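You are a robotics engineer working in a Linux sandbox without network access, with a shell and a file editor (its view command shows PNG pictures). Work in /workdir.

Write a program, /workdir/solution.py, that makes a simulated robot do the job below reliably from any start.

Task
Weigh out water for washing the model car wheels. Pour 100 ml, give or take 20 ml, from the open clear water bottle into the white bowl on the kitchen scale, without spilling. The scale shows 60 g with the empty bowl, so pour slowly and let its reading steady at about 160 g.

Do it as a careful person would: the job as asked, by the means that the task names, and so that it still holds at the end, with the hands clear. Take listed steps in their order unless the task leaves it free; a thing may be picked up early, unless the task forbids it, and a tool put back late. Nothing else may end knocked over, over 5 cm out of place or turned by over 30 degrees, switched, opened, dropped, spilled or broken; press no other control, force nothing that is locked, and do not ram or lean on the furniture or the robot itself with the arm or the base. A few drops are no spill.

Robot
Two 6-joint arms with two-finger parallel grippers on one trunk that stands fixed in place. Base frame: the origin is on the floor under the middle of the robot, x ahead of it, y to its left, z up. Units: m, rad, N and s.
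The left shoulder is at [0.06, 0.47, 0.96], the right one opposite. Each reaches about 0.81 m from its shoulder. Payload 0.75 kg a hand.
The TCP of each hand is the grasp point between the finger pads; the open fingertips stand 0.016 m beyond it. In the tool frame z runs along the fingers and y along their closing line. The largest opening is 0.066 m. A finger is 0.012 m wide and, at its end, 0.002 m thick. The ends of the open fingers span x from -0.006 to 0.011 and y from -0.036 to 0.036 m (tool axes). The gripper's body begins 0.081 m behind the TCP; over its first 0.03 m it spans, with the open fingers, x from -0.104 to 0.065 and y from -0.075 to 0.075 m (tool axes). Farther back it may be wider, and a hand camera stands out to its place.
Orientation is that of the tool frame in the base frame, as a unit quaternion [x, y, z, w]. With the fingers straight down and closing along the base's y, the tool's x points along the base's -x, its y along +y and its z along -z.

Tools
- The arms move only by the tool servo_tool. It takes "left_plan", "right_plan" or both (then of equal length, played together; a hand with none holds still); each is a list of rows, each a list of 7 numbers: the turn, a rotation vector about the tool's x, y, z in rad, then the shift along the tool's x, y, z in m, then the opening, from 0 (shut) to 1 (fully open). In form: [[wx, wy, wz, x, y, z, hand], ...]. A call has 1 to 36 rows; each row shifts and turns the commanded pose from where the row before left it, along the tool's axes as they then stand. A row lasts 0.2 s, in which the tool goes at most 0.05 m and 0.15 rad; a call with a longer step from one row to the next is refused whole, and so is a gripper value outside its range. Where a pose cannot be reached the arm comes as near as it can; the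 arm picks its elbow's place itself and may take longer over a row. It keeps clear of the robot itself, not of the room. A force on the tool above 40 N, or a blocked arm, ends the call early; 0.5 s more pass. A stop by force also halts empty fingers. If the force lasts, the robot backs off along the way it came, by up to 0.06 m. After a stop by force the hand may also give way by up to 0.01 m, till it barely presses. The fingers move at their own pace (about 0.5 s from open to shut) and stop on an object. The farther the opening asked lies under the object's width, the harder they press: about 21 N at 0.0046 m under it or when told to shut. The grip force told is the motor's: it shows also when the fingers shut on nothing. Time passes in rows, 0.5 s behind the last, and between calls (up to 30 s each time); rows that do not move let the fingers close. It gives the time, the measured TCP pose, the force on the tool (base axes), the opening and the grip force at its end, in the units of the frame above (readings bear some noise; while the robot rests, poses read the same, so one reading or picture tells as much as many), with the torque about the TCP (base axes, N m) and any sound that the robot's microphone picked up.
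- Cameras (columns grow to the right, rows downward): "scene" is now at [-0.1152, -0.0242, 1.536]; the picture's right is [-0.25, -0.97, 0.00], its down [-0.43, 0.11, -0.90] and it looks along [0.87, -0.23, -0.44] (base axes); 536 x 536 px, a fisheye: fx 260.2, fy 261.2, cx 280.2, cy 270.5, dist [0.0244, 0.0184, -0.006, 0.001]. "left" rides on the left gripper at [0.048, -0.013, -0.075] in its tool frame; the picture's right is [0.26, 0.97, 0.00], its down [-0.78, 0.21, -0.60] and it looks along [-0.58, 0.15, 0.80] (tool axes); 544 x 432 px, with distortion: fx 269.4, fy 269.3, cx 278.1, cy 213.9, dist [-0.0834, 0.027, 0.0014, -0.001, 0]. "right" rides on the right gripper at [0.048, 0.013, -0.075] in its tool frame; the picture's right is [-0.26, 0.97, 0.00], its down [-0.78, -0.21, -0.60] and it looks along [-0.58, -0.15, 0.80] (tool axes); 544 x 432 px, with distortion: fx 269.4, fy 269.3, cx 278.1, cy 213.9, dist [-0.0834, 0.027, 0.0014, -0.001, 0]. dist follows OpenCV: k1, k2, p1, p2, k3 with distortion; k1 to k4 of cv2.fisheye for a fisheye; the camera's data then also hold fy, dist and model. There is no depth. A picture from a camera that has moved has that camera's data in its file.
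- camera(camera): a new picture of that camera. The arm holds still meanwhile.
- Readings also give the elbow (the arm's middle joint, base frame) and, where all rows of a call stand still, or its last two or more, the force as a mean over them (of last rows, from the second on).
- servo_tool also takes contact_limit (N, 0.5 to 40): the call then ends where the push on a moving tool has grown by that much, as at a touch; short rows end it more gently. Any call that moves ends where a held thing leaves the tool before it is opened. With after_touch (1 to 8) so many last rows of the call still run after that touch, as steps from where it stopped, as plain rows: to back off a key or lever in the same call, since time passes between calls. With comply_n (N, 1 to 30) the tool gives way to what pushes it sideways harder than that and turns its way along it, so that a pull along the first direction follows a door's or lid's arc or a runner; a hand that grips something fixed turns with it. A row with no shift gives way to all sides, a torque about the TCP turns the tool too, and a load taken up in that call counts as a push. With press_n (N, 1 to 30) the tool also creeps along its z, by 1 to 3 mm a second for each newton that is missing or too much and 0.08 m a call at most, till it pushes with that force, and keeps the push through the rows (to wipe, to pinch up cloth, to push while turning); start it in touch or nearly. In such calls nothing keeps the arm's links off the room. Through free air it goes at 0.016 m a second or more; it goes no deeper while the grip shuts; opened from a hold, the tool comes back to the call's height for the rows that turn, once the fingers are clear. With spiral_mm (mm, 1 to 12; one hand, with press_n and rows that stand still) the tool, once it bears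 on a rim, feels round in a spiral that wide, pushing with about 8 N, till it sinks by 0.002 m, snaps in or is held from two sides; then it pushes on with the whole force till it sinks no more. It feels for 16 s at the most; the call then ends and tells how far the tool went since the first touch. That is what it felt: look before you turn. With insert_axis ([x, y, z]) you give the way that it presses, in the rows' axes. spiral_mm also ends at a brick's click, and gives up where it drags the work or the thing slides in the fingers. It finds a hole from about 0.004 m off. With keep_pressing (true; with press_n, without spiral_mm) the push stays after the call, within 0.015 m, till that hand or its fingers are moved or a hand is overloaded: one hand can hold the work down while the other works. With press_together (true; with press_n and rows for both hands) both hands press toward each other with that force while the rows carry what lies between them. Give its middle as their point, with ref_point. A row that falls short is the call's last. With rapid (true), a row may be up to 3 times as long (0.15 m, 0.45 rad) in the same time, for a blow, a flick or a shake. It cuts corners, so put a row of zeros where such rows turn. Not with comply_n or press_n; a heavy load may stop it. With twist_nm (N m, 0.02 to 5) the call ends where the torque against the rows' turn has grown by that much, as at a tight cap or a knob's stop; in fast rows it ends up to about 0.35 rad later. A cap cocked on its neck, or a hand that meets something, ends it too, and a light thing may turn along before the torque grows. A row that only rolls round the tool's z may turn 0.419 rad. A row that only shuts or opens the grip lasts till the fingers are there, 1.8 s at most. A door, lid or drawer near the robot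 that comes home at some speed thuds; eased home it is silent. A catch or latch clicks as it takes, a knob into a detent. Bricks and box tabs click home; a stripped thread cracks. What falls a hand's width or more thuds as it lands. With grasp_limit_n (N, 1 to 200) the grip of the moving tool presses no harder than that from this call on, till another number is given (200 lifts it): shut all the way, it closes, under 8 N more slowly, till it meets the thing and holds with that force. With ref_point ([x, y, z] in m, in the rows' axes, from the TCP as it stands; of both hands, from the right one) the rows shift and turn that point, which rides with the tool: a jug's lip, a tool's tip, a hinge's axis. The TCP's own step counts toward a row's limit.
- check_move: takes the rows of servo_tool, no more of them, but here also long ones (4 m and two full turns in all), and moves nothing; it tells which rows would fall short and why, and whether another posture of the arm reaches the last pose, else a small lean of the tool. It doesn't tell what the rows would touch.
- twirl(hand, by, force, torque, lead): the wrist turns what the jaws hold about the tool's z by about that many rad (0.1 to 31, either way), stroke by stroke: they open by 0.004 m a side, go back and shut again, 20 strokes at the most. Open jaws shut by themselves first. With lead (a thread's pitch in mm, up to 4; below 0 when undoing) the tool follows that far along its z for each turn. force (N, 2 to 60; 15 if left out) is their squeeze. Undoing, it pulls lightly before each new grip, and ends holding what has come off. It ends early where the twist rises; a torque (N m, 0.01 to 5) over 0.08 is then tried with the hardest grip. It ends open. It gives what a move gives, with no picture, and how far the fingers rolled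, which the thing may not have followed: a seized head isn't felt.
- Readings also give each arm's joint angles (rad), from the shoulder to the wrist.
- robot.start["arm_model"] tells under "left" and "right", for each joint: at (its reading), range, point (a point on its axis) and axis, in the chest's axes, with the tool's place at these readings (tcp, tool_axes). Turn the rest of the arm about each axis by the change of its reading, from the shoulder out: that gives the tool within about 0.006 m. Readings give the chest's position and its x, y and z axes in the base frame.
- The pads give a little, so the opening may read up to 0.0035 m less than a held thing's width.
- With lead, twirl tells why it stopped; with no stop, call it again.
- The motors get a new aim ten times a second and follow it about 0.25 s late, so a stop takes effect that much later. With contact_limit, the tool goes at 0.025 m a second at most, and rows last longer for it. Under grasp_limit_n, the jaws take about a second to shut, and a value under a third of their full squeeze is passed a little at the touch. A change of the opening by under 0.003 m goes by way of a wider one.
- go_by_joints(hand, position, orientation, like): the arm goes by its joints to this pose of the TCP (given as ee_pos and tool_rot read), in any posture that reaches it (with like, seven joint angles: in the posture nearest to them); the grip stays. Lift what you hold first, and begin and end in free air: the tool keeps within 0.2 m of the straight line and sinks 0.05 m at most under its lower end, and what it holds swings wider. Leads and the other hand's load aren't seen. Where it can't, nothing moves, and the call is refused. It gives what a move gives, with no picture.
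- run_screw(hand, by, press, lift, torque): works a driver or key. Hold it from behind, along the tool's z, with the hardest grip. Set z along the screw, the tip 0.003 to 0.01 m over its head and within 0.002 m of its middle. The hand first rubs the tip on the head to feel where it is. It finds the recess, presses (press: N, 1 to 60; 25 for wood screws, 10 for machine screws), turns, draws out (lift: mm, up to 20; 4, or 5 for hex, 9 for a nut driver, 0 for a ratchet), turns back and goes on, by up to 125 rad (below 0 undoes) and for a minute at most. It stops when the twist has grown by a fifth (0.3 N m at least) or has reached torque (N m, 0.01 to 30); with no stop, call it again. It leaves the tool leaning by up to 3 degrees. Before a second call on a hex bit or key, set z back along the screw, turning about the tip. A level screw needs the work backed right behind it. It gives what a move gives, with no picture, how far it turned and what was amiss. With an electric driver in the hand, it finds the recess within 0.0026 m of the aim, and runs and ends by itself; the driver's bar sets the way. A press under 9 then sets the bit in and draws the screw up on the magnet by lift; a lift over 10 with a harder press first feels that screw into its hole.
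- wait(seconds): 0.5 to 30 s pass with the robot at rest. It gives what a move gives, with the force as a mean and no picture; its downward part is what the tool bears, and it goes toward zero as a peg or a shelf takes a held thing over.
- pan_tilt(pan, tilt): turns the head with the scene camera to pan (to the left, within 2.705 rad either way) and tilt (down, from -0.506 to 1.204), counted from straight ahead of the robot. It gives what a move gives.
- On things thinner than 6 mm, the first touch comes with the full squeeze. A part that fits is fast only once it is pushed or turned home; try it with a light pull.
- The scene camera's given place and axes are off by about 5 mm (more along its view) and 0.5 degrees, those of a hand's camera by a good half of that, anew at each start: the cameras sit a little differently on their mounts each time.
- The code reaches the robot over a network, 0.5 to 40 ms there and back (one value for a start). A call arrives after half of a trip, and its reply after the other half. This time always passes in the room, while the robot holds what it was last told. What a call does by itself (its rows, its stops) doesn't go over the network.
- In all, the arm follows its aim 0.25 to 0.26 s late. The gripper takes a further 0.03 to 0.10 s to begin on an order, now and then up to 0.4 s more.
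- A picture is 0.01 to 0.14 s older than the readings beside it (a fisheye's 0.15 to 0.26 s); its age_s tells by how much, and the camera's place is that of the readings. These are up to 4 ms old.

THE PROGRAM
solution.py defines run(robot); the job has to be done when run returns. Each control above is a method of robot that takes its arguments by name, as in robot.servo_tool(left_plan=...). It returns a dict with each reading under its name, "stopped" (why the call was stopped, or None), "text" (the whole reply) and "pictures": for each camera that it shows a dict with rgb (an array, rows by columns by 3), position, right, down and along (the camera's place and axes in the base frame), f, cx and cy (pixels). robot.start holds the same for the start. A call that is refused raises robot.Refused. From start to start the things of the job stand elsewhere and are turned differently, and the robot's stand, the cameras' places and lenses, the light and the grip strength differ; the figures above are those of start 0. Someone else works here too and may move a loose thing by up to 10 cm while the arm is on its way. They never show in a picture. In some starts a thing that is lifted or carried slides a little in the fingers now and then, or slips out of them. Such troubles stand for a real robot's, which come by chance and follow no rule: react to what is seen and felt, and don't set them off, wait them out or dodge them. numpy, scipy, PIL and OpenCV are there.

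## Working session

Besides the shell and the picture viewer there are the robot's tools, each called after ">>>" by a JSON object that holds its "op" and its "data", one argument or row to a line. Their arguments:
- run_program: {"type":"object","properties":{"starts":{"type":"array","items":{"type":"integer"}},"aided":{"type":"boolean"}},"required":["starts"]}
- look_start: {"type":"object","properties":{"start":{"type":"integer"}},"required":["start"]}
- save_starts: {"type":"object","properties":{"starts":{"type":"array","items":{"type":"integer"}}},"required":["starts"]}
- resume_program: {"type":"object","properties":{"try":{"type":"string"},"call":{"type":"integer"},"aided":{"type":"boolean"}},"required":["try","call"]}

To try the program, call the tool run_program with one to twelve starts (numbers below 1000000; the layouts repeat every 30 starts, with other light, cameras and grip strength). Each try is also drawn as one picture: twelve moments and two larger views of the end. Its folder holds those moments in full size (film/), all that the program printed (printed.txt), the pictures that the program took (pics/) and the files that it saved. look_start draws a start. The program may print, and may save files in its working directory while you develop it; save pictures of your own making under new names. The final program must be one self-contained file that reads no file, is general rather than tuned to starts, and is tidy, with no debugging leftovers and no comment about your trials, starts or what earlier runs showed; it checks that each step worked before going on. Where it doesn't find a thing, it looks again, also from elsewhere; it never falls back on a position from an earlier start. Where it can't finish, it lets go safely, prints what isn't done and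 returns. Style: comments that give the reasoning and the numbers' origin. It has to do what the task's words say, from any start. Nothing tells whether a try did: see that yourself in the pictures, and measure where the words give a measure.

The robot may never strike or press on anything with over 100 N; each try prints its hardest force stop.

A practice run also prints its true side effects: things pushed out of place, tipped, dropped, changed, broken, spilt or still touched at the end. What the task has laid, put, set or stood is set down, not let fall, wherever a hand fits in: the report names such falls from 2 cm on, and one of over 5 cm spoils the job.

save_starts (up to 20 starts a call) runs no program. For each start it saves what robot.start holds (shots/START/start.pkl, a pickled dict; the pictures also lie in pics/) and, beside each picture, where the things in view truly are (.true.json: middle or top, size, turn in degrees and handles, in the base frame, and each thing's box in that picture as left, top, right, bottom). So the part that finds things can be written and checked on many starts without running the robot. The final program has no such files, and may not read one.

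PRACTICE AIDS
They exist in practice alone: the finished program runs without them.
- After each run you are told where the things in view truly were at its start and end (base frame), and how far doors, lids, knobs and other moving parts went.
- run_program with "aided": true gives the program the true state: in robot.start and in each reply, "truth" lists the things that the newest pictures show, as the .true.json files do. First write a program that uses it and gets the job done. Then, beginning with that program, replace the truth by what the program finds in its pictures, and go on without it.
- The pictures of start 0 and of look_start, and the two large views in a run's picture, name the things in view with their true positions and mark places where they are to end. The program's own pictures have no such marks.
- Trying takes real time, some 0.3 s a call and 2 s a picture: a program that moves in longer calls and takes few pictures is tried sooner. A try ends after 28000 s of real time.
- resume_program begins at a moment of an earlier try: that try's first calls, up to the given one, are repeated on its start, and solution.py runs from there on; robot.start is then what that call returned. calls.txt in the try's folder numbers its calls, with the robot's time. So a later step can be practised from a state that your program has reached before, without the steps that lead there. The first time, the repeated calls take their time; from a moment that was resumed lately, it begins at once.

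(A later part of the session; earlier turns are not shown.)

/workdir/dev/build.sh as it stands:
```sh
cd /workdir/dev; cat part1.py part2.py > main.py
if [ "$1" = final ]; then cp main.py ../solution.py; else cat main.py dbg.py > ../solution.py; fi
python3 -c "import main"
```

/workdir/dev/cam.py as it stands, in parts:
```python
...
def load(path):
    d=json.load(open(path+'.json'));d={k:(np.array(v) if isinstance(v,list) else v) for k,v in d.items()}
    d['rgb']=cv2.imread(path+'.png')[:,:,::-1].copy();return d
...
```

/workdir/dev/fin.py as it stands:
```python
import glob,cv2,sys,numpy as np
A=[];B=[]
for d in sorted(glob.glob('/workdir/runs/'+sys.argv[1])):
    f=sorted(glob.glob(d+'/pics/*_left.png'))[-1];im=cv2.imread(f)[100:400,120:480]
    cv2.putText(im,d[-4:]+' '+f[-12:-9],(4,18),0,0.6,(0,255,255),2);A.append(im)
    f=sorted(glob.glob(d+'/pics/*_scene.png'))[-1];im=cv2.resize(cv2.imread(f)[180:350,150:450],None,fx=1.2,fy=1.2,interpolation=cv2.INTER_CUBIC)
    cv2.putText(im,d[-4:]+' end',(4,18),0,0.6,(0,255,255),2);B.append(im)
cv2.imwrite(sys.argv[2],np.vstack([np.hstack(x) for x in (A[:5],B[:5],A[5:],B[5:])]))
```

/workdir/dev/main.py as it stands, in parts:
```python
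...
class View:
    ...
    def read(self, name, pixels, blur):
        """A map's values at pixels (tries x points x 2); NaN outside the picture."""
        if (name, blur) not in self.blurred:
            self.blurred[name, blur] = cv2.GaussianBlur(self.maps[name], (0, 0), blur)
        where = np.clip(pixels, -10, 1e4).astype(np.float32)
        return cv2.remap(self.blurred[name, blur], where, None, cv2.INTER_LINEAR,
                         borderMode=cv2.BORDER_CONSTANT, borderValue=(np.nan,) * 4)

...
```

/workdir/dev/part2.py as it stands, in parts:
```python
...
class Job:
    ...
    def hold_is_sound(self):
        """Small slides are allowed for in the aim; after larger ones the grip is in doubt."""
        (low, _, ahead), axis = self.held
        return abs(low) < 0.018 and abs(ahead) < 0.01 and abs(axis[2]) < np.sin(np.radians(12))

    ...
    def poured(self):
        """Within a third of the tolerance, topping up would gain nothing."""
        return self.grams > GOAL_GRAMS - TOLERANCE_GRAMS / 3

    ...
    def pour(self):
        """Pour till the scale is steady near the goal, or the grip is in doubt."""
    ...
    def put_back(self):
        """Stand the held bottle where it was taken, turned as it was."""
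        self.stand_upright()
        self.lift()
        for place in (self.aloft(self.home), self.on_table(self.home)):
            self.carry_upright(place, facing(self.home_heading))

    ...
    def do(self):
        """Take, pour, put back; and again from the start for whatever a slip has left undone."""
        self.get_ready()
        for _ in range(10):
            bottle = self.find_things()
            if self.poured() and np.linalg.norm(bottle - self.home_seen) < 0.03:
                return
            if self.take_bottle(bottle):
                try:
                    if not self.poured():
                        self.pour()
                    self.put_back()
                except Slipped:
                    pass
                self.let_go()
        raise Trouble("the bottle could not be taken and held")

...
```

```bash
cd /workdir/dev; sh build.sh final; cmp main.py ../solution.py && echo "solution.py is the clean build"; for d in /workdir/runs/041_*; do echo "=== $d"; grep -E 'RELEASE| hold |Slipped|STOPPED|carry|let_go|INJECT|set_down|put_back|SOUND|take_bottle|weigh' $d/debug.txt | cut -c1-200; done
```

```text
solution.py is the clean build
=== /workdir/runs/041_start10
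 25 t= 31.1 take_bottle True heading 26.0 err [0.6 1.4 0.8] offset [-12.6  -9.5   3.8] held [-0.6 -0.6  0.2] true [ 617. -192.  907.] -45.0
INJECT case 4
    30 hold  [-0.6 -0.6  0.2] -> [23.6 -1.   2. ] [ 0.6 -1.5] open 0.0582 tilt -0.0 true [ 617. -192.  907.]
INJECT poor grip 24 0 [23.6 -1.   2. ]
 40 t= 46.6 weigh 60
 44 t= 49.3 carry [24.4 -0.7  1.4] [ 0.5 -1.4] open 0.0582 mid [ 625.5 -188.2  932.3] true [ 615. -192.  939.] F [  8.6   3.2 -13.6]
 54 t= 58.9 carry [24.  -0.8  1.7] [ 0.5 -1.4] open 0.0582 mid [ 609.3 -104.4  934.5] true [ 598. -108.  941.] F [-11.4 -11.3   3.6]
 63 t= 68.1 carry [23.6 -0.8  1.8] [ 0.5 -1.6] open 0.0583 mid [ 611.4 -101.5  926.7] true [ 598. -101.  930.] F [-10.4 -10.9   4.6]
INJECT 154 Slipped now true [ 599. -100.  928.]
154 t=110.3 pour_a_while Slipped()
160 t=116.0 carry [23.6 -0.8  1.8] [ 0.4 -1.7] open 0.0586 mid [ 616.3 -123.7  951.4] true [ 603. -124.  955.] F [ 12.9  12.2 -12.3]
164 t=123.2 carry [24.  -0.8  1.6] [ 0.5 -1.4] open 0.0586 mid [ 612.7 -116.4  934.5] true [ 602. -120.  941.] F [ 14.7  12.4 -10. ]
168 t=127.3 carry [24.2 -0.7  1.5] [ 0.4 -1.4] open 0.0586 mid [ 612.6 -118.4  899.7] true [ 602. -122.  907.] F [-11.8  -9.6   4.3]
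168 t=127.3 set_down true [ 602. -122.  907.]
RELEASE 170 open 0.0586 true [ 602. -122.  907.] tilt 0 [0.8, 1.014]
174 t=138.8 let_go [ 602. -121.  906.] -51.0
206 t=173.5 take_bottle True heading 33.0 err [0.6 1.6 0.5] offset [ -9.7 -12.3   3.7] held [-2.3  0.1  0.5] true [ 602. -122.  907.] -51.0
216 t=182.0 weigh 160
222 t=186.7 carry [-2.1  0.1 -0.1] [ 0.1 -1.5] open 0.0583 mid [ 610.8 -116.5  932.3] true [ 603. -123.  939.] F [ 10.9   4.3 -11.7]
230 t=193.1 carry [-2.1  0.1 -0.1] [ 0.2 -1.5] open 0.0583 mid [ 624.1 -185.4  937.2] true [ 617. -192.  944.] F [ 14.6   8.5 -12.7]
234 t=197.3 carry [-2.2  0.  -0.1] [ 0.2 -1.3] open 0.0583 mid [ 624.6 -186.9  900.1] true [ 617. -194.  907.] F [-11.4  -4.9   8.1]
234 t=197.3 put_back true [ 617. -194.  907.]
RELEASE 236 open 0.0583 true [ 617. -193.  907.] tilt 0 [0.8, 1.013]
240 t=207.9 let_go [ 617. -193.  906.] -58.0
=== /workdir/runs/041_start13
 27 t= 32.2 take_bottle True heading 32.0 err [ 4.7  2.6 -3. ] offset [-3.8  9.  -3.1] held [-3.1 -0.3 -0.1] true [ 594. -146.  907.] -125.0
INJECT case 1
    31 hold  [-3.1 -0.3 -0.1] -> [ -2.1  -0.5 -16.7] [ 0.4 -0.7] open 0.0546 tilt 0.0 true [ 594. -146.  906.]
INJECT poor grip 0 -17 [ -2.1  -0.5 -16.7]
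 40 t= 47.1 weigh 60
 46 t= 56.7 carry [ -2.1  -0.4 -16.8] [ 0.5 -1.8] open 0.0545 mid [ 589.7 -140.5  934.7] true [ 593. -146.  941.] F [ 16.2   9.4 -11.9]
INJECT 56 Slipped now true [644. -72. 940.]
 56 t= 76.9 carry Slipped()
 68 t=100.5 carry [ -2.1  -0.5 -16.9] [ 0.4 -1.7] open 0.0545 mid [645.7 -80.7 931.7] true [650. -87. 936.] F [  4.6   2.7 -13.8]
 80 t=124.7 carry [  0.3  -0.5 -19.2] [-0.  -3.8] open 0.0541 mid [646.4 -79.3 902.5] true [651. -86. 907.] F [7.5 6.  6.5]
 80 t=124.7 set_down true [651. -86. 907.]
RELEASE 82 open 0.0541 true [651. -87. 907.] tilt 3 [0.799, 1.015]
 86 t=140.5 let_go [654. -83. 906.] -135.0
111 t=171.8 take_bottle True heading 34.0 err [ 5.   2.8 -2.8] offset [-7.9  6.5 -2.8] held [-2.8  0.3  1.6] true [655. -83. 907.] -135.0
121 t=180.0 weigh 60
129 t=186.7 carry [-2.6  0.2  1.3] [ 0.2 -2.2] open 0.059 mid [653.6 -75.  933.7] true [653. -82. 940.] F [  3.7   2.6 -12.8]
133 t=190.5 carry [-2.5  0.2  1.3] [ 0.1 -2.1] open 0.0586 mid [635.7 -70.8 935.1] true [635. -80. 940.] F [ 18.6  13.  -13.7]
143 t=202.1 carry [-1.5  0.1  0.8] [ 0.2 -3. ] open 0.0586 mid [640.9 -67.9 936.9] true [638. -73. 938.] F [-2.8 -1.1  2.8]
232 t=244.6 weigh 156
238 t=248.7 carry [-1.5  0.2  0.8] [ 0.2 -3. ] open 0.0587 mid [634.2 -69.2 935.3] true [631. -74. 936.] F [ 12.8   8.5 -12.1]
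248 t=260.9 carry [-1.3  0.1  0.7] [ 0.3 -2.7] open 0.0587 mid [ 594.7 -136.9  935.3] true [ 593. -145.  942.] F [ 14.2   9.4 -11.5]
252 t=264.8 carry [-1.3  0.1  0.6] [ 0.2 -2.7] open 0.0587 mid [ 594.2 -137.9  899.7] true [ 593. -146.  907.] F [-11.4  -5.9   8.3]
252 t=264.8 put_back true [ 593. -146.  907.]
RELEASE 254 open 0.0587 true [ 594. -146.  907.] tilt 0 [0.8, 1.013]
258 t=275.1 let_go [ 593. -145.  906.] -135.0
=== /workdir/runs/041_start17
 27 t= 32.8 take_bottle True heading 31.0 err [ 0.3  0.9 -3.3] offset [-30.4  20.   -1.2] held [-0.6 -0.1  0.6] true [ 633. -115.  907.] -43.0
INJECT case 0
    31 hold  [-0.6 -0.1  0.6] -> [ -1.5  -0.1 -16.5] [ 0.8 -0. ] open 0.0551 tilt -0.0 true [ 633. -115.  907.]
INJECT poor grip 0 -17 [ -1.5  -0.1 -16.5]
 41 t= 47.8 weigh 60
    45 hold  [ -1.2  -0.1 -16.5] -> [ 26.2  -0.2 -15.7] [ 0.5 -0.9] open 0.0551 tilt 0.0 true [ 634. -114.  907.]
 45 t= 53.4 carry Slipped()
RELEASE 47 open 0.0551 true [ 633. -114.  907.] tilt 0 [0.8, 1.013]
 51 t= 68.6 let_go [ 632. -114.  906.] -43.0
 77 t= 99.0 take_bottle True heading 31.0 err [ 0.3  0.8 -3.4] offset [-30.9  20.   -1.4] held [-1.5 -0.1  0.5] true [ 632. -113.  907.] -43.0
 87 t=107.8 weigh 60
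 93 t=113.0 carry [-1.5 -0.1  0.4] [ 0.5 -1. ] open 0.0591 mid [ 651.  -115.5  934.4] true [ 633. -115.  941.] F [ 19.3  11.9 -13.2]
INJECT 97 Slipped now true [638. -86. 953.]
 97 t=116.4 carry Slipped()
101 t=120.3 carry [-1.5 -0.2  0.5] [ 0.4 -1. ] open 0.0591 mid [657.  -85.9 933.9] true [639. -85. 939.] F [-16.7 -12.8   4. ]
107 t=125.7 carry [-1.7 -0.2  0.5] [ 0.6 -1. ] open 0.0591 mid [ 650.2 -116.7  935.3] true [ 632. -116.  941.] F [ 14.5   9.8 -14.2]
111 t=130.0 carry [-1.5 -0.1  0.4] [ 0.4 -1. ] open 0.0591 mid [ 651.  -116.5  900.4] true [ 633. -115.  907.] F [-14.8 -10.4   5.2]
111 t=130.0 put_back true [ 633. -115.  907.]
RELEASE 113 open 0.0591 true [ 634. -115.  907.] tilt 1 [0.8, 1.014]
117 t=140.8 let_go [ 633. -114.  906.] -42.0
143 t=172.5 take_bottle True heading 31.0 err [ 0.3  0.8 -3.3] offset [-30.1  20.6  -1.3] held [-1.  -0.1  0.4] true [ 633. -113.  907.] -42.0
153 t=180.7 weigh 60
159 t=185.8 carry [-1.1 -0.2  0.5] [ 0.5 -1.2] open 0.0592 mid [ 650.3 -116.4  931.8] true [ 633. -115.  938.] F [ 12.2   7.8 -12.9]
165 t=191.8 carry [-1.1 -0.2  0.4] [ 0.4 -1.2] open 0.0592 mid [658.5 -72.8 934.4] true [641. -71. 939.] F [-17.8 -15.6   2.9]
248 t=238.3 weigh 157
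    250 hold  [-1.  -0.   0.3] -> [ 5.   0.  -0.1] [-0.1 -2.6] open 0.0588 tilt 1.0 true [641. -69. 929.]
256 t=248.0 carry [ 5.   0.  -0.2] [-0.1 -2.6] open 0.0588 mid [658.2 -69.9 932.9] true [641. -68. 938.] F [ 15.   12.4 -12. ]
262 t=253.6 carry [ 4.9 -0.  -0.1] [ 0.  -2.6] open 0.0588 mid [ 649.9 -116.9  935.8] true [ 633. -115.  942.] F [ 17.4  12.9 -11.6]
266 t=257.9 carry [ 4.9  0.  -0.1] [ 0.1 -2.6] open 0.0588 mid [ 650.1 -116.8  900.1] true [ 633. -115.  907.] F [-16.6  -9.5   7. ]
266 t=257.9 put_back true [ 633. -115.  907.]
RELEASE 268 open 0.0588 true [ 633. -115.  907.] tilt 1 [0.8, 1.014]
272 t=268.6 let_go [ 633. -113.  906.] -43.0
=== /workdir/runs/041_start19
 37 t= 39.8 take_bottle True heading 32.0 err [-0.8  0.5 -3.5] offset [-11.9  15.9   0.6] held [-3.3  0.6  2. ] true [ 605. -133.  907.] 67.0
INJECT case 5
    42 hold  [-3.3  0.6  2. ] -> [  9.4   0.4 -21.1] [0.2 0.8] open 0.0539 tilt 0.0 true [ 606. -133.  907.]
INJECT poor grip 12 -22 [  9.4   0.4 -21.1]
 51 t= 55.7 weigh 60
 59 t= 68.9 carry [  9.3   0.4 -21.1] [ 0.  -0.1] open 0.0536 mid [ 602.8 -129.1  934.1] true [ 605. -132.  941.] F [  0.5   0.  -11.8]
INJECT 67 Slipped now true [643. -66. 939.]
 67 t= 84.5 carry Slipped()
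 79 t=109.2 carry [  9.3   0.4 -21.1] [-0.1 -0.2] open 0.0536 mid [649.4 -76.8 932.6] true [651. -80. 938.] F [  1.1   0.  -11.2]
 91 t=132.9 carry [  9.3   0.4 -21.1] [-0.  -0.4] open 0.0539 mid [650.1 -75.2 901.6] true [652. -79. 907.] F [8.3 5.7 3.2]
 91 t=132.9 set_down true [652. -79. 907.]
RELEASE 93 open 0.0539 true [652. -79. 907.] tilt 1 [0.8, 1.014]
 97 t=147.7 let_go [651. -77. 906.] 61.0
    132 hold  [0. 0. 0.] -> [-2.7  0.4  3.5] [1.1 0.1] open 0.0593 tilt -0.0 true [655. -74. 907.]
132 t=186.2 take_bottle True heading 34.0 err [-0.1  0.3 -3.6] offset [-9.8 14.3  0.6] held [-2.7  0.4  3.5] true [655. -74. 907.] 72.0
141 t=193.7 weigh 60
    145 hold  [-2.7  0.4  3.4] -> [21.3 -0.   7. ] [ 1.2 -1.4] open 0.0594 tilt -0.0 true [658. -72. 907.]
145 t=197.7 carry Slipped()
RELEASE 147 open 0.0594 true [657. -72. 907.] tilt 0 [0.8, 1.013]
151 t=208.0 let_go [658. -72. 906.] 74.0
185 t=245.2 take_bottle True heading 34.0 err [-0.1  0.1 -4.3] offset [-14.1  12.5   0.6] held [-0.8  0.6 -0.6] true [657. -71. 907.] 74.0
195 t=253.4 weigh 60
    201 hold  [-0.3  0.9 -1. ] -> [36.3  0.5  3.2] [ 0.5 -4.3] open 0.0594 tilt -0.0 true [658. -67. 908.]
201 t=259.0 carry Slipped()
RELEASE 203 open 0.0591 true [658. -67. 909.] tilt 4 [0.8, 1.018]
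207 t=270.3 let_go [663. -61. 906.] 70.0
240 t=307.2 take_bottle True heading 35.0 err [-0.2  0.4 -4.6] offset [-13.7  11.4   0.3] held [0.1 0.1 0.5] true [663. -61. 907.] 69.0
249 t=314.4 weigh 60
255 t=319.5 carry [0.3 0.1 0.3] [ 1.2 -1.9] open 0.058 mid [663.7 -55.9 934.3] true [663. -63. 941.] F [ 20.8  13.9 -12.5]
259 t=323.1 carry [0.3 0.2 0.3] [ 1.1 -2. ] open 0.058 mid [640.7 -61.2 936.1] true [640. -69. 941.] F [ 19.   12.4 -12.7]
342 t=366.9 weigh 155
346 t=369.5 carry [0.4 0.2 0.1] [ 1. -2.] open 0.0586 mid [641.3 -63.3 937.1] true [639. -67. 938.] F [-9.7 -6.9  5. ]
356 t=382.2 carry [0.4 0.2 0.1] [ 0.9 -2. ] open 0.0583 mid [ 606.  -124.   936.4] true [ 605. -131.  943.] F [ 13.7   9.6 -11.1]
360 t=386.2 carry [0.4 0.1 0.1] [ 0.9 -1.8] open 0.0583 mid [ 605.5 -124.8  899.8] true [ 605. -133.  907.] F [-11.8  -6.1   9. ]
360 t=386.2 put_back true [ 605. -133.  907.]
RELEASE 362 open 0.0583 true [ 606. -133.  907.] tilt 0 [0.8, 1.013]
366 t=397.0 let_go [ 606. -132.  906.] 67.0
=== /workdir/runs/041_start21
 27 t= 33.0 take_bottle True heading 35.0 err [ 3.3  1.4 -2.4] offset [-5.3 -0.6 -3.5] held [-0.5 -0.2  0.8] true [666. -82. 907.] -29.0
INJECT case 1
    31 hold  [-0.5 -0.2  0.8] -> [  0.1  -0.4 -15.6] [0.5 0. ] open 0.0551 tilt 0.0 true [667. -81. 907.]
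INJECT poor grip 0 -17 [  0.1  -0.4 -15.6]
 41 t= 48.4 weigh 60
 47 t= 58.8 carry [  0.2  -0.4 -15.7] [ 0.5 -1.2] open 0.0553 mid [666.3 -72.4 931.5] true [666. -81. 938.] F [ 17.5  12.3 -14.2]
INJECT 55 Slipped now true [ 600. -117.  941.]
 55 t= 76.4 carry Slipped()
 59 t= 84.1 carry [  0.3  -0.4 -15.7] [ 0.4 -1.2] open 0.0553 mid [ 604.  -118.1  936.3] true [ 604. -129.  942.] F [ 16.7  12.8 -14.5]
 65 t= 96.0 carry [  0.3  -0.3 -15.7] [ 0.4 -1.1] open 0.0553 mid [ 605.4 -119.2  901.6] true [ 605. -130.  907.] F [-13.1 -11.1   8.7]
 65 t= 96.0 set_down true [ 605. -130.  907.]
RELEASE 67 open 0.0553 true [ 606. -129.  907.] tilt 0 [0.8, 1.013]
 71 t=111.6 let_go [ 606. -128.  906.] -40.0
 96 t=142.1 take_bottle True heading 33.0 err [ 3.2  1.4 -2.1] offset [-6.7  0.4 -2.7] held [-3.8 -0.5  0.6] true [ 606. -128.  907.] -40.0
106 t=151.0 weigh 60
112 t=156.3 carry [-3.6 -0.4  0.4] [ 0.3 -2. ] open 0.0587 mid [ 608.  -119.6  932.1] true [ 606. -128.  939.] F [ 15.5   9.4 -13. ]
118 t=161.8 carry [-3.4 -0.4  0.4] [ 0.3 -1.9] open 0.0587 mid [ 608.8 -102.8  936.2] true [ 607. -113.  942.] F [-13.1 -11.7   3.3]
201 t=208.4 weigh 156
211 t=220.1 carry [-3.5 -0.5  0.4] [ 0.2 -2. ] open 0.0588 mid [668.4 -74.4 933.5] true [666. -81. 941.] F [-19.6 -11.5   3.9]
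215 t=223.9 carry [-3.4 -0.4  0.3] [ 0.1 -2. ] open 0.0585 mid [669.8 -73.3 899.8] true [668. -81. 907.] F [-14.5  -8.8   5.8]
215 t=223.9 put_back true [668. -81. 907.]
RELEASE 217 open 0.0585 true [668. -81. 907.] tilt 1 [0.8, 1.014]
221 t=234.6 let_go [667. -80. 906.] -37.0
=== /workdir/runs/041_start5
 27 t= 32.0 take_bottle True heading 31.0 err [ 1.1  0.8 -2.9] offset [-13.2  18.1  -1.7] held [-2.9  0.3  0.8] true [ 595. -147.  907.] -55.0
INJECT case 2
    31 hold  [-2.9  0.3  0.8] -> [ -3.7   0.7 -14.2] [0.7 0.4] open 0.0552 tilt -0.0 true [ 595. -147.  907.]
INJECT poor grip 0 -15 [ -3.7   0.7 -14.2]
 41 t= 46.8 weigh 60
 49 t= 60.5 carry [ -4.    0.3 -14.3] [ 0.3 -0.9] open 0.0552 mid [ 599.9 -149.2  932.7] true [ 595. -147.  939.] F [ -3.4  -2.8 -13.2]
 59 t= 81.4 carry [ -3.7   0.4 -14.4] [ 0.3 -0.7] open 0.0552 mid [645.5 -72.9 934.9] true [641. -72. 940.] F [-19.3 -15.    3.3]
 77 t=109.2 carry [ -3.9   0.5 -14.4] [ 0.3 -1. ] open 0.0552 mid [648.2 -74.  942.9] true [642. -68. 946.] F [ 12.3   8.7 -10.4]
INJECT 152 Slipped now true [641. -68. 956.]
152 t=147.4 pour_a_while Slipped()
158 t=159.0 carry [ -4.    0.5 -14.3] [ 0.3 -1.1] open 0.0552 mid [644.6 -70.6 933.6] true [638. -65. 935.] F [-9.9 -8.7  4.8]
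170 t=185.3 carry [ -3.7   0.7 -14.5] [ 0.4 -0.8] open 0.0552 mid [652.3 -88.3 935.1] true [648. -87. 940.] F [  6.6   5.1 -12.2]
182 t=210.2 carry [ -3.7   0.4 -14.5] [ 0.1 -0.8] open 0.055 mid [652.2 -86.6 901.9] true [648. -86. 907.] F [16.7 14.9  0.9]
182 t=210.2 set_down true [648. -86. 907.]
RELEASE 184 open 0.055 true [647. -86. 907.] tilt 1 [0.8, 1.014]
188 t=225.8 let_go [645. -87. 906.] -55.0
213 t=255.4 take_bottle True heading 33.0 err [ 1.6  0.8 -2.8] offset [-12.9  17.   -1.5] held [-2.   0.1 -0.1] true [646. -87. 907.] -55.0
222 t=262.9 weigh 157
228 t=267.5 carry [-1.7  0.3 -0.4] [ 0.6 -1. ] open 0.0581 mid [650.5 -88.2 935.5] true [646. -87. 943.] F [ 19.2  14.4 -11.8]
236 t=274.8 carry [-1.7  0.3 -0.4] [ 0.6 -1. ] open 0.0581 mid [ 600.9 -147.1  934.4] true [ 596. -146.  942.] F [ 16.1  10.2 -12.8]
240 t=278.7 carry [-1.7  0.3 -0.4] [ 0.6 -1. ] open 0.0581 mid [ 598.8 -149.8  899.7] true [ 594. -149.  907.] F [-13.1  -9.2   8.1]
240 t=278.7 put_back true [ 594. -149.  907.]
RELEASE 242 open 0.0581 true [ 595. -149.  907.] tilt 0 [0.8, 1.013]
246 t=289.1 let_go [ 595. -149.  906.] -58.0
=== /workdir/runs/041_start7
 33 t= 37.0 take_bottle True heading 29.0 err [1.  1.9 4.1] offset [ 10.4 -24.5   4.1] held [-0.2  0.5  2.3] true [ 663. -147.  907.] -177.0
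INJECT case 3
    38 hold  [-0.2  0.5  2.3] -> [24.2  0.7  4. ] [-0.9 -1.5] open 0.0594 tilt 0.0 true [ 663. -148.  906.]
INJECT poor grip 24 0 [24.2  0.7  4. ]
 48 t= 52.3 weigh 60
    52 hold  [24.4  0.7  4.1] -> [69.9  1.   2.3] [-0.8 -1.9] open 0.0397 tilt 0.0 true [ 668. -150.  908.]
 52 t= 56.3 carry Slipped()
RELEASE 54 open 0.0399 true [ 668. -150.  908.] tilt 4 [0.798, 1.017]
 58 t= 65.3 let_go [ 673. -157.  906.] -172.0
    96 hold  [0. 0. 0.] -> [-3.   0.4  2.9] [-0.1  0.6] open 0.0595 tilt 0.0 true [ 674. -155.  907.]
 96 t=105.6 take_bottle True heading 27.0 err [0.9 1.9 4.4] offset [ 10.9 -21.2   4.9] held [-3.   0.4  2.9] true [ 674. -155.  907.] -175.0
106 t=114.5 weigh 60
112 t=119.6 carry [-2.9  0.5  2.7] [-0.  -0.4] open 0.0595 mid [ 669.2 -155.6  934. ] true [ 674. -155.  941.] F [ 11.2   4.8 -12.4]
INJECT 118 Slipped now true [ 660. -120.  959.]
118 t=125.0 carry Slipped()
122 t=128.9 carry [-2.8  0.3  2.7] [-0.1 -0.4] open 0.0595 mid [ 654.5 -121.3  934.2] true [ 660. -121.  945.] F [-15.3 -11.9   4.8]
128 t=134.1 carry [-3.   0.4  2.8] [-0.1 -0.5] open 0.0595 mid [ 657.7 -148.2  933.3] true [ 662. -148.  941.] F [ 19.   10.6 -12.2]
132 t=138.1 carry [-2.9  0.5  2.7] [-0.  -0.3] open 0.0595 mid [ 657.4 -148.9  898.9] true [ 662. -148.  907.] F [-15.   -9.1   5.3]
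132 t=138.1 put_back true [ 662. -148.  907.]
RELEASE 134 open 0.0595 true [ 663. -148.  907.] tilt 0 [0.8, 1.014]
138 t=148.5 let_go [ 663. -148.  906.] -178.0
163 t=178.1 take_bottle True heading 28.0 err [0.9 1.9 4. ] offset [  8.2 -23.7   4.7] held [ 1.  -0.1  0.1] true [ 663. -148.  907.] -178.0
173 t=186.8 weigh 60
    177 hold  [ 1.1 -0.2  0. ] -> [14.2  0.  -2.1] [ 0.3 -1.7] open 0.0599 tilt 0.0 true [ 663. -148.  907.]
177 t=190.1 carry Slipped()
    179 hold  [14.2  0.  -2.1] -> [24.7 -0.8  0.6] [ 1.1 -1.8] open 0.0585 tilt 1.0 true [ 663. -147.  907.]
RELEASE 179 open 0.0585 true [ 663. -147.  907.] tilt 2 [0.799, 1.016]
183 t=200.6 let_go [ 666. -150.  906.] 180.0
210 t=232.5 take_bottle True heading 28.0 err [0.9 1.9 4.4] offset [  9.2 -23.7   3.9] held [-0.5 -0.   0.5] true [ 666. -150.  907.] 180.0
220 t=241.7 weigh 60
228 t=247.9 carry [-0.4 -0.   0.2] [-0.1 -1.2] open 0.0587 mid [ 662.5 -147.7  936.2] true [ 666. -150.  943.] F [  7.7   3.7 -13.3]
234 t=253.2 carry [-0.4 -0.   0.1] [-0.  -1.2] open 0.0587 mid [ 653.8 -120.1  937.3] true [ 658. -122.  947.] F [-11.7  -9.5   1.9]
323 t=300.4 weigh 158
329 t=308.6 carry [-0.5 -0.1  0.1] [-0.1 -1.2] open 0.0585 mid [ 659.7 -145.3  936. ] true [ 663. -148.  943.] F [ 16.   10.4 -12.3]
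333 t=312.8 carry [-0.5 -0.   0.1] [-0.1 -1.2] open 0.0585 mid [ 660.3 -147.8  899.7] true [ 664. -149.  907.] F [-14.1  -8.7   7. ]
333 t=312.8 put_back true [ 664. -149.  907.]
RELEASE 335 open 0.0585 true [ 664. -149.  907.] tilt 0 [0.8, 1.013]
339 t=323.2 let_go [ 665. -149.  906.] 179.0
```

```bash
cd /workdir/dev; python3 - <<'EOF'
s=open('part2.py').read()
old="""                    if not self.poured():
                        self.pour()
                    self.put_back()
"""
new="""                    if not self.poured():
                        self.pour()
                    if self.hold_is_sound():
                        self.put_back()
"""
assert s.count(old)==1
open('part2.py','w').write(s.replace(old,new))
EOF
sh build.sh final
python3 - <<'EOF'
import pickle,glob,numpy as np
rows=[]
for f in sorted(glob.glob('/workdir/runs/0[2-4]*/log2.pkl')):
    try: L=pickle.load(open(f,'rb'))
    except Exception: continue
    g=[];shut=False;n=0
    for tag,kw,q in L:
        if tag=='servo_tool' and 'right_plan' in kw:
            s=kw['right_plan'][-1][6]==0
            n=n+1 if s else 0
            if s and 'right_grip_force' in q: g.append(q['right_grip_force'])
    if g: rows.append((f.split('/')[-2],np.median(g),min(g),int((np.array(g)<15).sum()),len(g)))
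print(len(rows),'tries; median squeeze from',min(r[1] for r in rows),'to',max(r[1] for r in rows))
for r in rows:
    if r[3]: print(r)
EOF
```

```text
38 tries; median squeeze from 19.6 to 32.9
('031_start1011', np.float64(24.55), 0.1, 1, 78)
('041_start7', np.float64(31.9), 0.4, 1, 75)
```

```bash
cd /workdir; cmp dev/main.py solution.py && md5sum solution.py; grep -nE "open\(|pickle|truth|import |DEBUG|print\(" solution.py; awk 'length>110' solution.py | wc -l; python3 -m pyflakes solution.py 2>&1 | head
```

```text
2b5be5029026495da61b2d18ceffb47f  solution.py
10:import cv2
11:import numpy as np
12:from scipy.spatial.transform import Rotation
1088:            print(f"Not done: {trouble}.")
1091:        print(f"The scale has steadied at {job.grams} g: {weighed} ml are in the bowl.")
1093:        print(f"Not done: {weighed} ml have been weighed out instead of {GOAL_GRAMS - EMPTY_GRAMS}.")
17
python3.13: No module named pyflakes
```

>>> {"op": "run_program", "data": {
  "starts": [1040,1041,1042,1043,1044,1045,1046,1047,1048,1049]
}}

```text
start 1040: the program ran to its end; ended at 127 s after 158 calls; force stops 0; side effects: none; picture: runs/042_start1040/film.png
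truly, at the start (base frame, m): water bottle middle [0.611, -0.136, 0.906], turned 82.0 degrees; wash bowl middle [0.549, 0.011, 0.849], turned -135.0 degrees; kitchen scale middle [0.536, -0.001, 0.809], turned -45.0 degrees
truly, at the end (base frame, m): water bottle middle [0.611, -0.136, 0.906], turned 82.0 degrees; wash bowl middle [0.549, 0.011, 0.849], turned -135.0 degrees; kitchen scale tare button middle [0.514, -0.101, 0.819], slid to -0.0 (shut 0.0, open 0.002); soldering iron cord middle [0.699, -0.246, 0.808]; kitchen scale middle [0.536, -0.001, 0.809], turned -45.0 degrees; soldering station middle [0.791, -0.157, 0.84], turned -45.0 degrees
truly, parts that move: soldering station heat dial turns from 0 (shut) to 270 (open) degrees: 0 at the start, 0 to 0 on the way, 0 at the end; kitchen scale tare button slides from 0 (shut) to 2 (open) mm: -0 at the start, -0 to -0 on the way, -0 at the end
The scale has steadied at 154 g: 94 ml are in the bowl.

start 1041: the program ran to its end; ended at 142 s after 175 calls; force stops 0; side effects: none; picture: runs/042_start1041/film.png
truly, at the start (base frame, m): water bottle middle [0.666, -0.082, 0.906], turned -29.0 degrees; wash bowl middle [0.549, 0.011, 0.849], turned -135.0 degrees; kitchen scale tare button middle [0.514, -0.101, 0.819], slid to -0.0 (shut 0.0, open 0.002); kitchen scale middle [0.536, -0.001, 0.809], turned -45.0 degrees
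truly, at the end (base frame, m): water bottle middle [0.668, -0.081, 0.906], turned -26.0 degrees; wash bowl middle [0.549, 0.011, 0.849], turned -135.0 degrees; kitchen scale tare button middle [0.514, -0.101, 0.819], slid to -0.0 (shut 0.0, open 0.002); soldering iron cord middle [0.699, -0.246, 0.808]; kitchen scale middle [0.536, -0.001, 0.809], turned -45.0 degrees; soldering station middle [0.791, -0.157, 0.84], turned -45.0 degrees
truly, parts that move: kitchen scale tare button slides from 0 (shut) to 2 (open) mm: -0 at the start, -0 to -0 on the way, -0 at the end; soldering station heat dial turns from 0 (shut) to 270 (open) degrees: 0 at the start, 0 to 0 on the way, 0 at the end
The scale has steadied at 157 g: 97 ml are in the bowl.

start 1042: the program ran to its end; ended at 192 s after 206 calls; force stops 0; side effects: none; picture: runs/042_start1042/film.png
truly, at the start (base frame, m): water bottle middle [0.623, -0.169, 0.906], turned -78.0 degrees; wash bowl middle [0.584, 0.047, 0.849], turned -135.0 degrees; kitchen scale middle [0.571, 0.034, 0.809], turned -45.0 degrees; kitchen scale tare button middle [0.549, -0.066, 0.819], slid to -0.0 (shut 0.0, open 0.002)
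truly, at the end (base frame, m): water bottle middle [0.625, -0.172, 0.906], turned -77.0 degrees; wash bowl middle [0.584, 0.047, 0.849], turned -135.0 degrees; kitchen scale tare button middle [0.549, -0.066, 0.819], slid to -0.0 (shut 0.0, open 0.002); soldering iron cord middle [0.735, -0.21, 0.808]; kitchen scale middle [0.571, 0.034, 0.809], turned -45.0 degrees; soldering station heat dial middle [0.791, -0.115, 0.887], turned to 0.0 degrees (shut 0.0, open 270.0)
truly, parts that move: kitchen scale tare button slides from 0 (shut) to 2 (open) mm: -0 at the start, -0 to -0 on the way, -0 at the end; soldering station heat dial turns from 0 (shut) to 270 (open) degrees: 0 at the start, 0 to 0 on the way, 0 at the end; top sideboard drawer slides from 0 (shut) to 308 (open) mm: 0 at the start, 0 to 0 on the way, 0 at the end
The scale has steadied at 156 g: 96 ml are in the bowl.

start 1043: the program ran to its end; ended at 144 s after 175 calls; force stops 0; side effects: none; picture: runs/042_start1043/film.png
truly, at the start (base frame, m): water bottle middle [0.644, -0.107, 0.906], turned 151.0 degrees; wash bowl middle [0.584, 0.047, 0.849], turned -135.0 degrees; kitchen scale tare button middle [0.549, -0.066, 0.819], slid to -0.0 (shut 0.0, open 0.002); kitchen scale middle [0.571, 0.034, 0.809], turned -45.0 degrees
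truly, at the end (base frame, m): water bottle middle [0.646, -0.108, 0.906], turned 152.0 degrees; wash bowl middle [0.584, 0.047, 0.849], turned -135.0 degrees; kitchen scale tare button middle [0.549, -0.066, 0.819], slid to -0.0 (shut 0.0, open 0.002); soldering iron cord middle [0.735, -0.21, 0.808]; kitchen scale middle [0.571, 0.034, 0.809], turned -45.0 degrees; soldering station heat dial middle [0.791, -0.114, 0.887], turned to 0.0 degrees (shut 0.0, open 270.0)
truly, parts that move: kitchen scale tare button slides from 0 (shut) to 2 (open) mm: -0 at the start, -0 to -0 on the way, -0 at the end; soldering station heat dial turns from 0 (shut) to 270 (open) degrees: 0 at the start, 0 to 0 on the way, 0 at the end
The scale has steadied at 155 g: 95 ml are in the bowl.

start 1044: the program ran to its end; ended at 136 s after 164 calls; force stops 0; side effects: none; picture: runs/042_start1044/film.png
truly, at the start (base frame, m): water bottle middle [0.634, -0.157, 0.906], turned -84.0 degrees; wash bowl middle [0.584, 0.047, 0.849], turned -135.0 degrees; kitchen scale tare button middle [0.549, -0.066, 0.819], slid to -0.0 (shut 0.0, open 0.002); kitchen scale middle [0.571, 0.034, 0.809], turned -45.0 degrees
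truly, at the end (base frame, m): water bottle middle [0.633, -0.159, 0.906], turned -85.0 degrees; wash bowl middle [0.584, 0.047, 0.849], turned -135.0 degrees; kitchen scale tare button middle [0.549, -0.066, 0.819], slid to -0.0 (shut 0.0, open 0.002); kitchen scale middle [0.571, 0.034, 0.809], turned -45.0 degrees; soldering station heat dial middle [0.791, -0.115, 0.887], turned to 0.0 degrees (shut 0.0, open 270.0)
truly, parts that move: kitchen scale tare button slides from 0 (shut) to 2 (open) mm: -0 at the start, -0 to -0 on the way, -0 at the end; soldering station heat dial turns from 0 (shut) to 270 (open) degrees: 0 at the start, 0 to 0 on the way, 0 at the end; top sideboard drawer slides from 0 (shut) to 308 (open) mm: 0 at the start, 0 to 0 on the way, 0 at the end
The scale has steadied at 156 g: 96 ml are in the bowl.

start 1045: the program ran to its end; ended at 129 s after 158 calls; force stops 0; side effects: none; picture: runs/042_start1045/film.png
truly, at the start (base frame, m): water bottle middle [0.579, -0.163, 0.906], turned 30.0 degrees; wash bowl middle [0.549, 0.011, 0.849], turned -135.0 degrees; kitchen scale middle [0.536, -0.001, 0.809], turned -45.0 degrees
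truly, at the end (base frame, m): water bottle middle [0.58, -0.16, 0.906], turned 34.0 degrees; wash bowl middle [0.549, 0.011, 0.849], turned -135.0 degrees; kitchen scale tare button middle [0.514, -0.101, 0.819], slid to -0.0 (shut 0.0, open 0.002); soldering station heat dial middle [0.755, -0.15, 0.887], turned to 0.0 degrees (shut 0.0, open 270.0); kitchen scale middle [0.536, -0.001, 0.809], turned -45.0 degrees; soldering station middle [0.791, -0.157, 0.84], turned -45.0 degrees; lid middle [0.813, -0.389, 0.806], turned -135.0 degrees
truly, parts that move: soldering station heat dial turns from 0 (shut) to 270 (open) degrees: 0 at the start, 0 to 0 on the way, 0 at the end; kitchen scale tare button slides from 0 (shut) to 2 (open) mm: -0 at the start, -0 to -0 on the way, -0 at the end
The scale has steadied at 156 g: 96 ml are in the bowl.

start 1046: the program ran to its end; ended at 148 s after 179 calls; force stops 0; side effects: none; picture: runs/042_start1046/film.png
truly, at the start (base frame, m): water bottle middle [0.643, -0.091, 0.906], turned 136.0 degrees; wash bowl middle [0.619, 0.082, 0.849], turned -135.0 degrees; kitchen scale middle [0.607, 0.069, 0.809], turned -45.0 degrees
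truly, at the end (base frame, m): water bottle middle [0.641, -0.091, 0.906], turned 137.0 degrees; wash bowl middle [0.619, 0.082, 0.849], turned -135.0 degrees; kitchen scale tare button middle [0.585, -0.03, 0.819], slid to -0.0 (shut 0.0, open 0.002); kitchen scale middle [0.607, 0.069, 0.809], turned -45.0 degrees; soldering iron cord middle [0.77, -0.175, 0.808]
truly, parts that move: soldering station heat dial turns from 0 (shut) to 270 (open) degrees: 0 at the start, 0 to 0 on the way, 0 at the end; kitchen scale tare button slides from 0 (shut) to 2 (open) mm: -0 at the start, -0 to -0 on the way, -0 at the end
The scale has steadied at 164 g: 104 ml are in the bowl.

start 1047: the program ran to its end; ended at 149 s after 188 calls; force stops 0; side effects: none; picture: runs/042_start1047/film.png
truly, at the start (base frame, m): water bottle middle [0.554, -0.188, 0.906], turned 112.0 degrees; wash bowl middle [0.549, 0.011, 0.849], turned -135.0 degrees; kitchen scale tare button middle [0.514, -0.101, 0.819], slid to -0.0 (shut 0.0, open 0.002); kitchen scale middle [0.536, -0.001, 0.809], turned -45.0 degrees
truly, at the end (base frame, m): water bottle middle [0.554, -0.185, 0.906], turned 115.0 degrees; wash bowl middle [0.549, 0.011, 0.849], turned -135.0 degrees; kitchen scale tare button middle [0.514, -0.101, 0.819], slid to -0.0 (shut 0.0, open 0.002); soldering iron cord middle [0.699, -0.246, 0.808]; kitchen scale middle [0.536, -0.001, 0.809], turned -45.0 degrees; soldering station middle [0.791, -0.157, 0.84], turned -45.0 degrees
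truly, parts that move: kitchen scale tare button slides from 0 (shut) to 2 (open) mm: -0 at the start, -0 to -0 on the way, -0 at the end; soldering station heat dial turns from 0 (shut) to 270 (open) degrees: 0 at the start, 0 to 0 on the way, 0 at the end
The scale has steadied at 154 g: 94 ml are in the bowl.

start 1048: the program ran to its end; ended at 143 s after 162 calls; force stops 0; side effects: none; picture: runs/042_start1048/film.png
truly, at the start (base frame, m): water bottle middle [0.602, -0.157, 0.906], turned 4.0 degrees; wash bowl middle [0.584, 0.047, 0.849], turned -135.0 degrees; kitchen scale tare button middle [0.549, -0.066, 0.819], slid to -0.0 (shut 0.0, open 0.002); kitchen scale middle [0.571, 0.034, 0.809], turned -45.0 degrees
truly, at the end (base frame, m): water bottle middle [0.608, -0.157, 0.906], turned 6.0 degrees; wash bowl middle [0.584, 0.047, 0.849], turned -135.0 degrees; kitchen scale tare button middle [0.549, -0.066, 0.819], slid to -0.0 (shut 0.0, open 0.002); kitchen scale middle [0.571, 0.034, 0.809], turned -45.0 degrees; soldering station heat dial middle [0.791, -0.115, 0.887], turned to 0.0 degrees (shut 0.0, open 270.0)
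truly, parts that move: kitchen scale tare button slides from 0 (shut) to 2 (open) mm: -0 at the start, -0 to -0 on the way, -0 at the end; soldering station heat dial turns from 0 (shut) to 270 (open) degrees: 0 at the start, 0 to 0 on the way, 0 at the end
The scale has steadied at 157 g: 97 ml are in the bowl.

start 1049: the program ran to its end; ended at 135 s after 164 calls; force stops 0; side effects: none; picture: runs/042_start1049/film.png
truly, at the start (base frame, m): water bottle middle [0.648, -0.101, 0.906], turned -19.0 degrees; wash bowl middle [0.584, 0.047, 0.849], turned -135.0 degrees; kitchen scale tare button middle [0.549, -0.066, 0.819], slid to -0.0 (shut 0.0, open 0.002); kitchen scale middle [0.571, 0.034, 0.809], turned -45.0 degrees
truly, at the end (base frame, m): water bottle middle [0.648, -0.1, 0.906], turned -21.0 degrees; wash bowl middle [0.584, 0.047, 0.849], turned -135.0 degrees; kitchen scale tare button middle [0.549, -0.066, 0.819], slid to -0.0 (shut 0.0, open 0.002); soldering iron cord middle [0.735, -0.21, 0.808]; kitchen scale middle [0.571, 0.034, 0.809], turned -45.0 degrees; soldering station heat dial middle [0.791, -0.115, 0.887], turned to 0.0 degrees (shut 0.0, open 270.0)
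truly, parts that move: kitchen scale tare button slides from 0 (shut) to 2 (open) mm: -0 at the start, -0 to -0 on the way, -0 at the end; soldering station heat dial turns from 0 (shut) to 270 (open) degrees: 0 at the start, 0 to 0 on the way, 0 at the end
The scale has steadied at 155 g: 95 ml are in the bowl.
```

```bash
cd /workdir/dev; python3 fin.py '042_*' /workdir/pics/fin042.png; OMP_NUM_THREADS=1 python3 audit.py '042_*'
```

```text
1040 [release@149 height -0 top 48 slid 1 (down 1, out -0)]
1041 [release@164 height -0 top 54 slid 1 (down 0, out -1)]
1042 [release@42 height +1 top 1 slid 27 (down 27, out 2)] [release@198 height -0 top 48 slid 14 (down 13, out -1)]
1043 [release@166 height +0 top 55 slid 4 (down 0, out -4)]
1044 [release@155 height -0 top 54 slid 6 (down 0, out -0)]
1045 [release@149 height +0 top 49 slid 0 (down 0, out -0)]
1046 [release@171 height +0 top 62 slid 1 (down 0, out -0)]
1047 [release@180 height +0 top 52 slid 4 (down 2, out -4)]
1048 [release@153 height -1 top 55 slid 0 (down 0, out -0)]
1049 [release@156 height +0 top 53 slid 1 (down 0, out -1)]
```

View /workdir/pics/fin042.png

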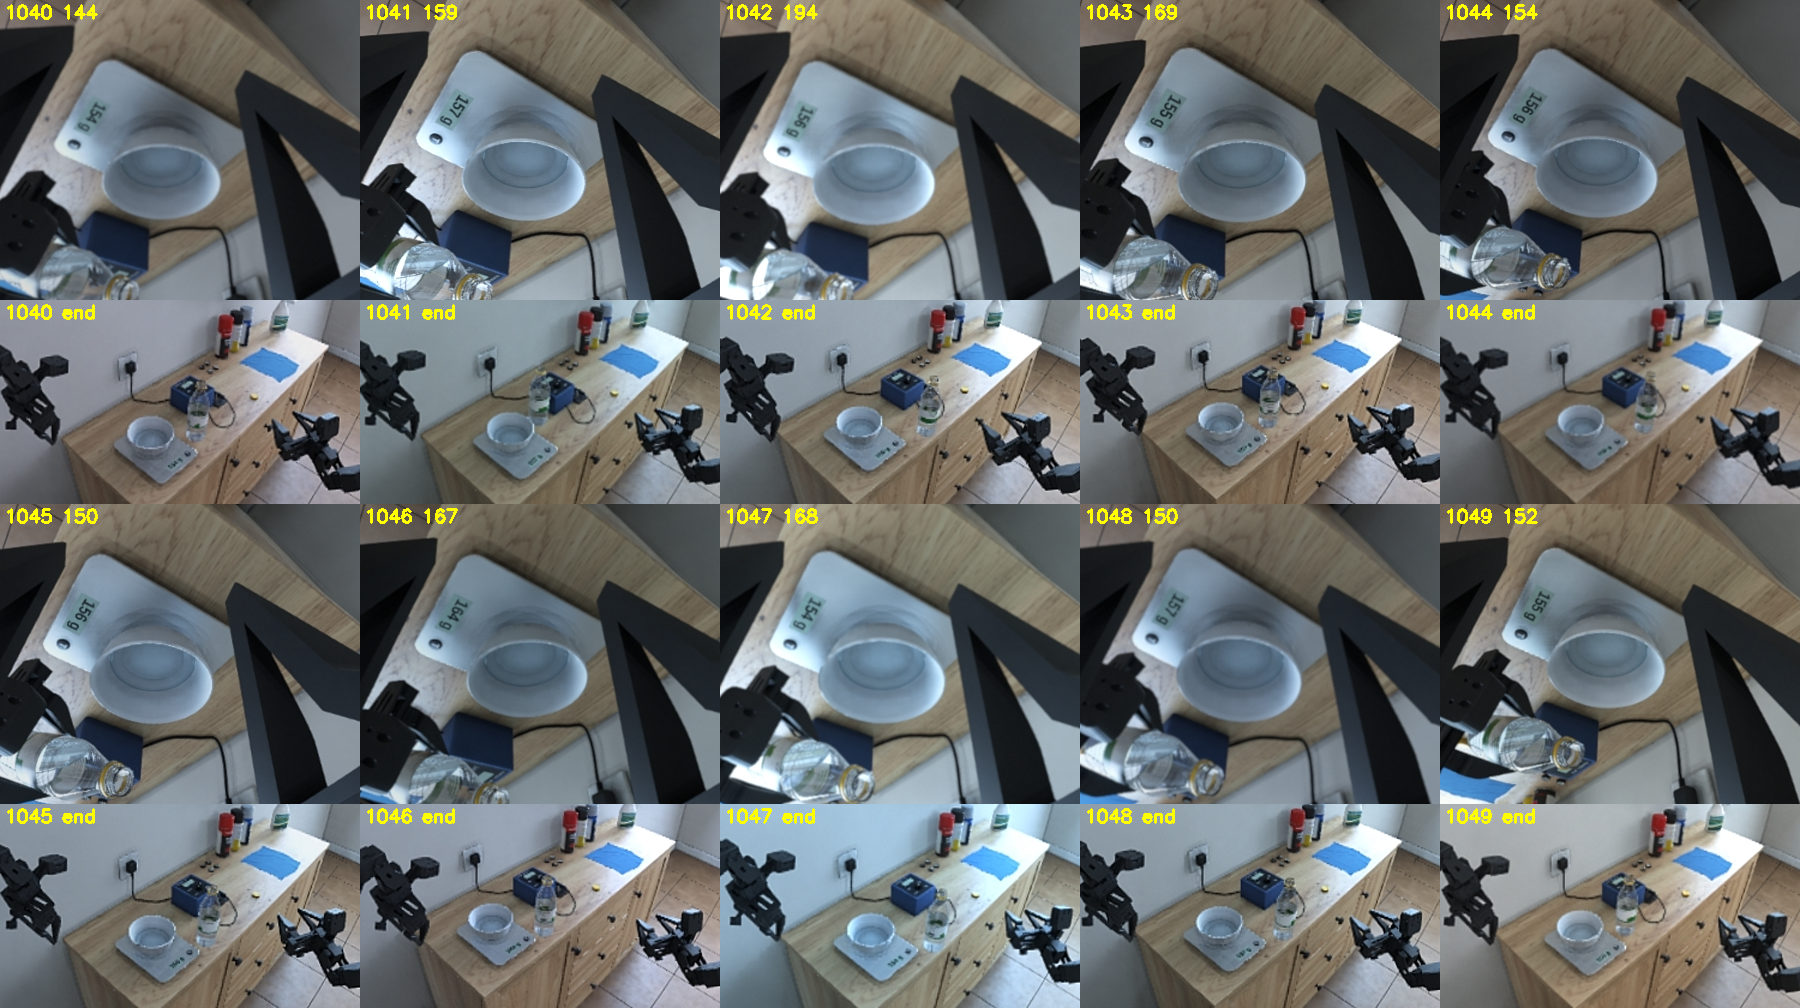

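```bash
cd /workdir/dev; cp ../solution.py final_2b5be5.py; cp part1.py part1_v4.py; cp part2.py part2_v4.py; md5sum ../solution.py
```

```text
2b5be5029026495da61b2d18ceffb47f  ../solution.py
```

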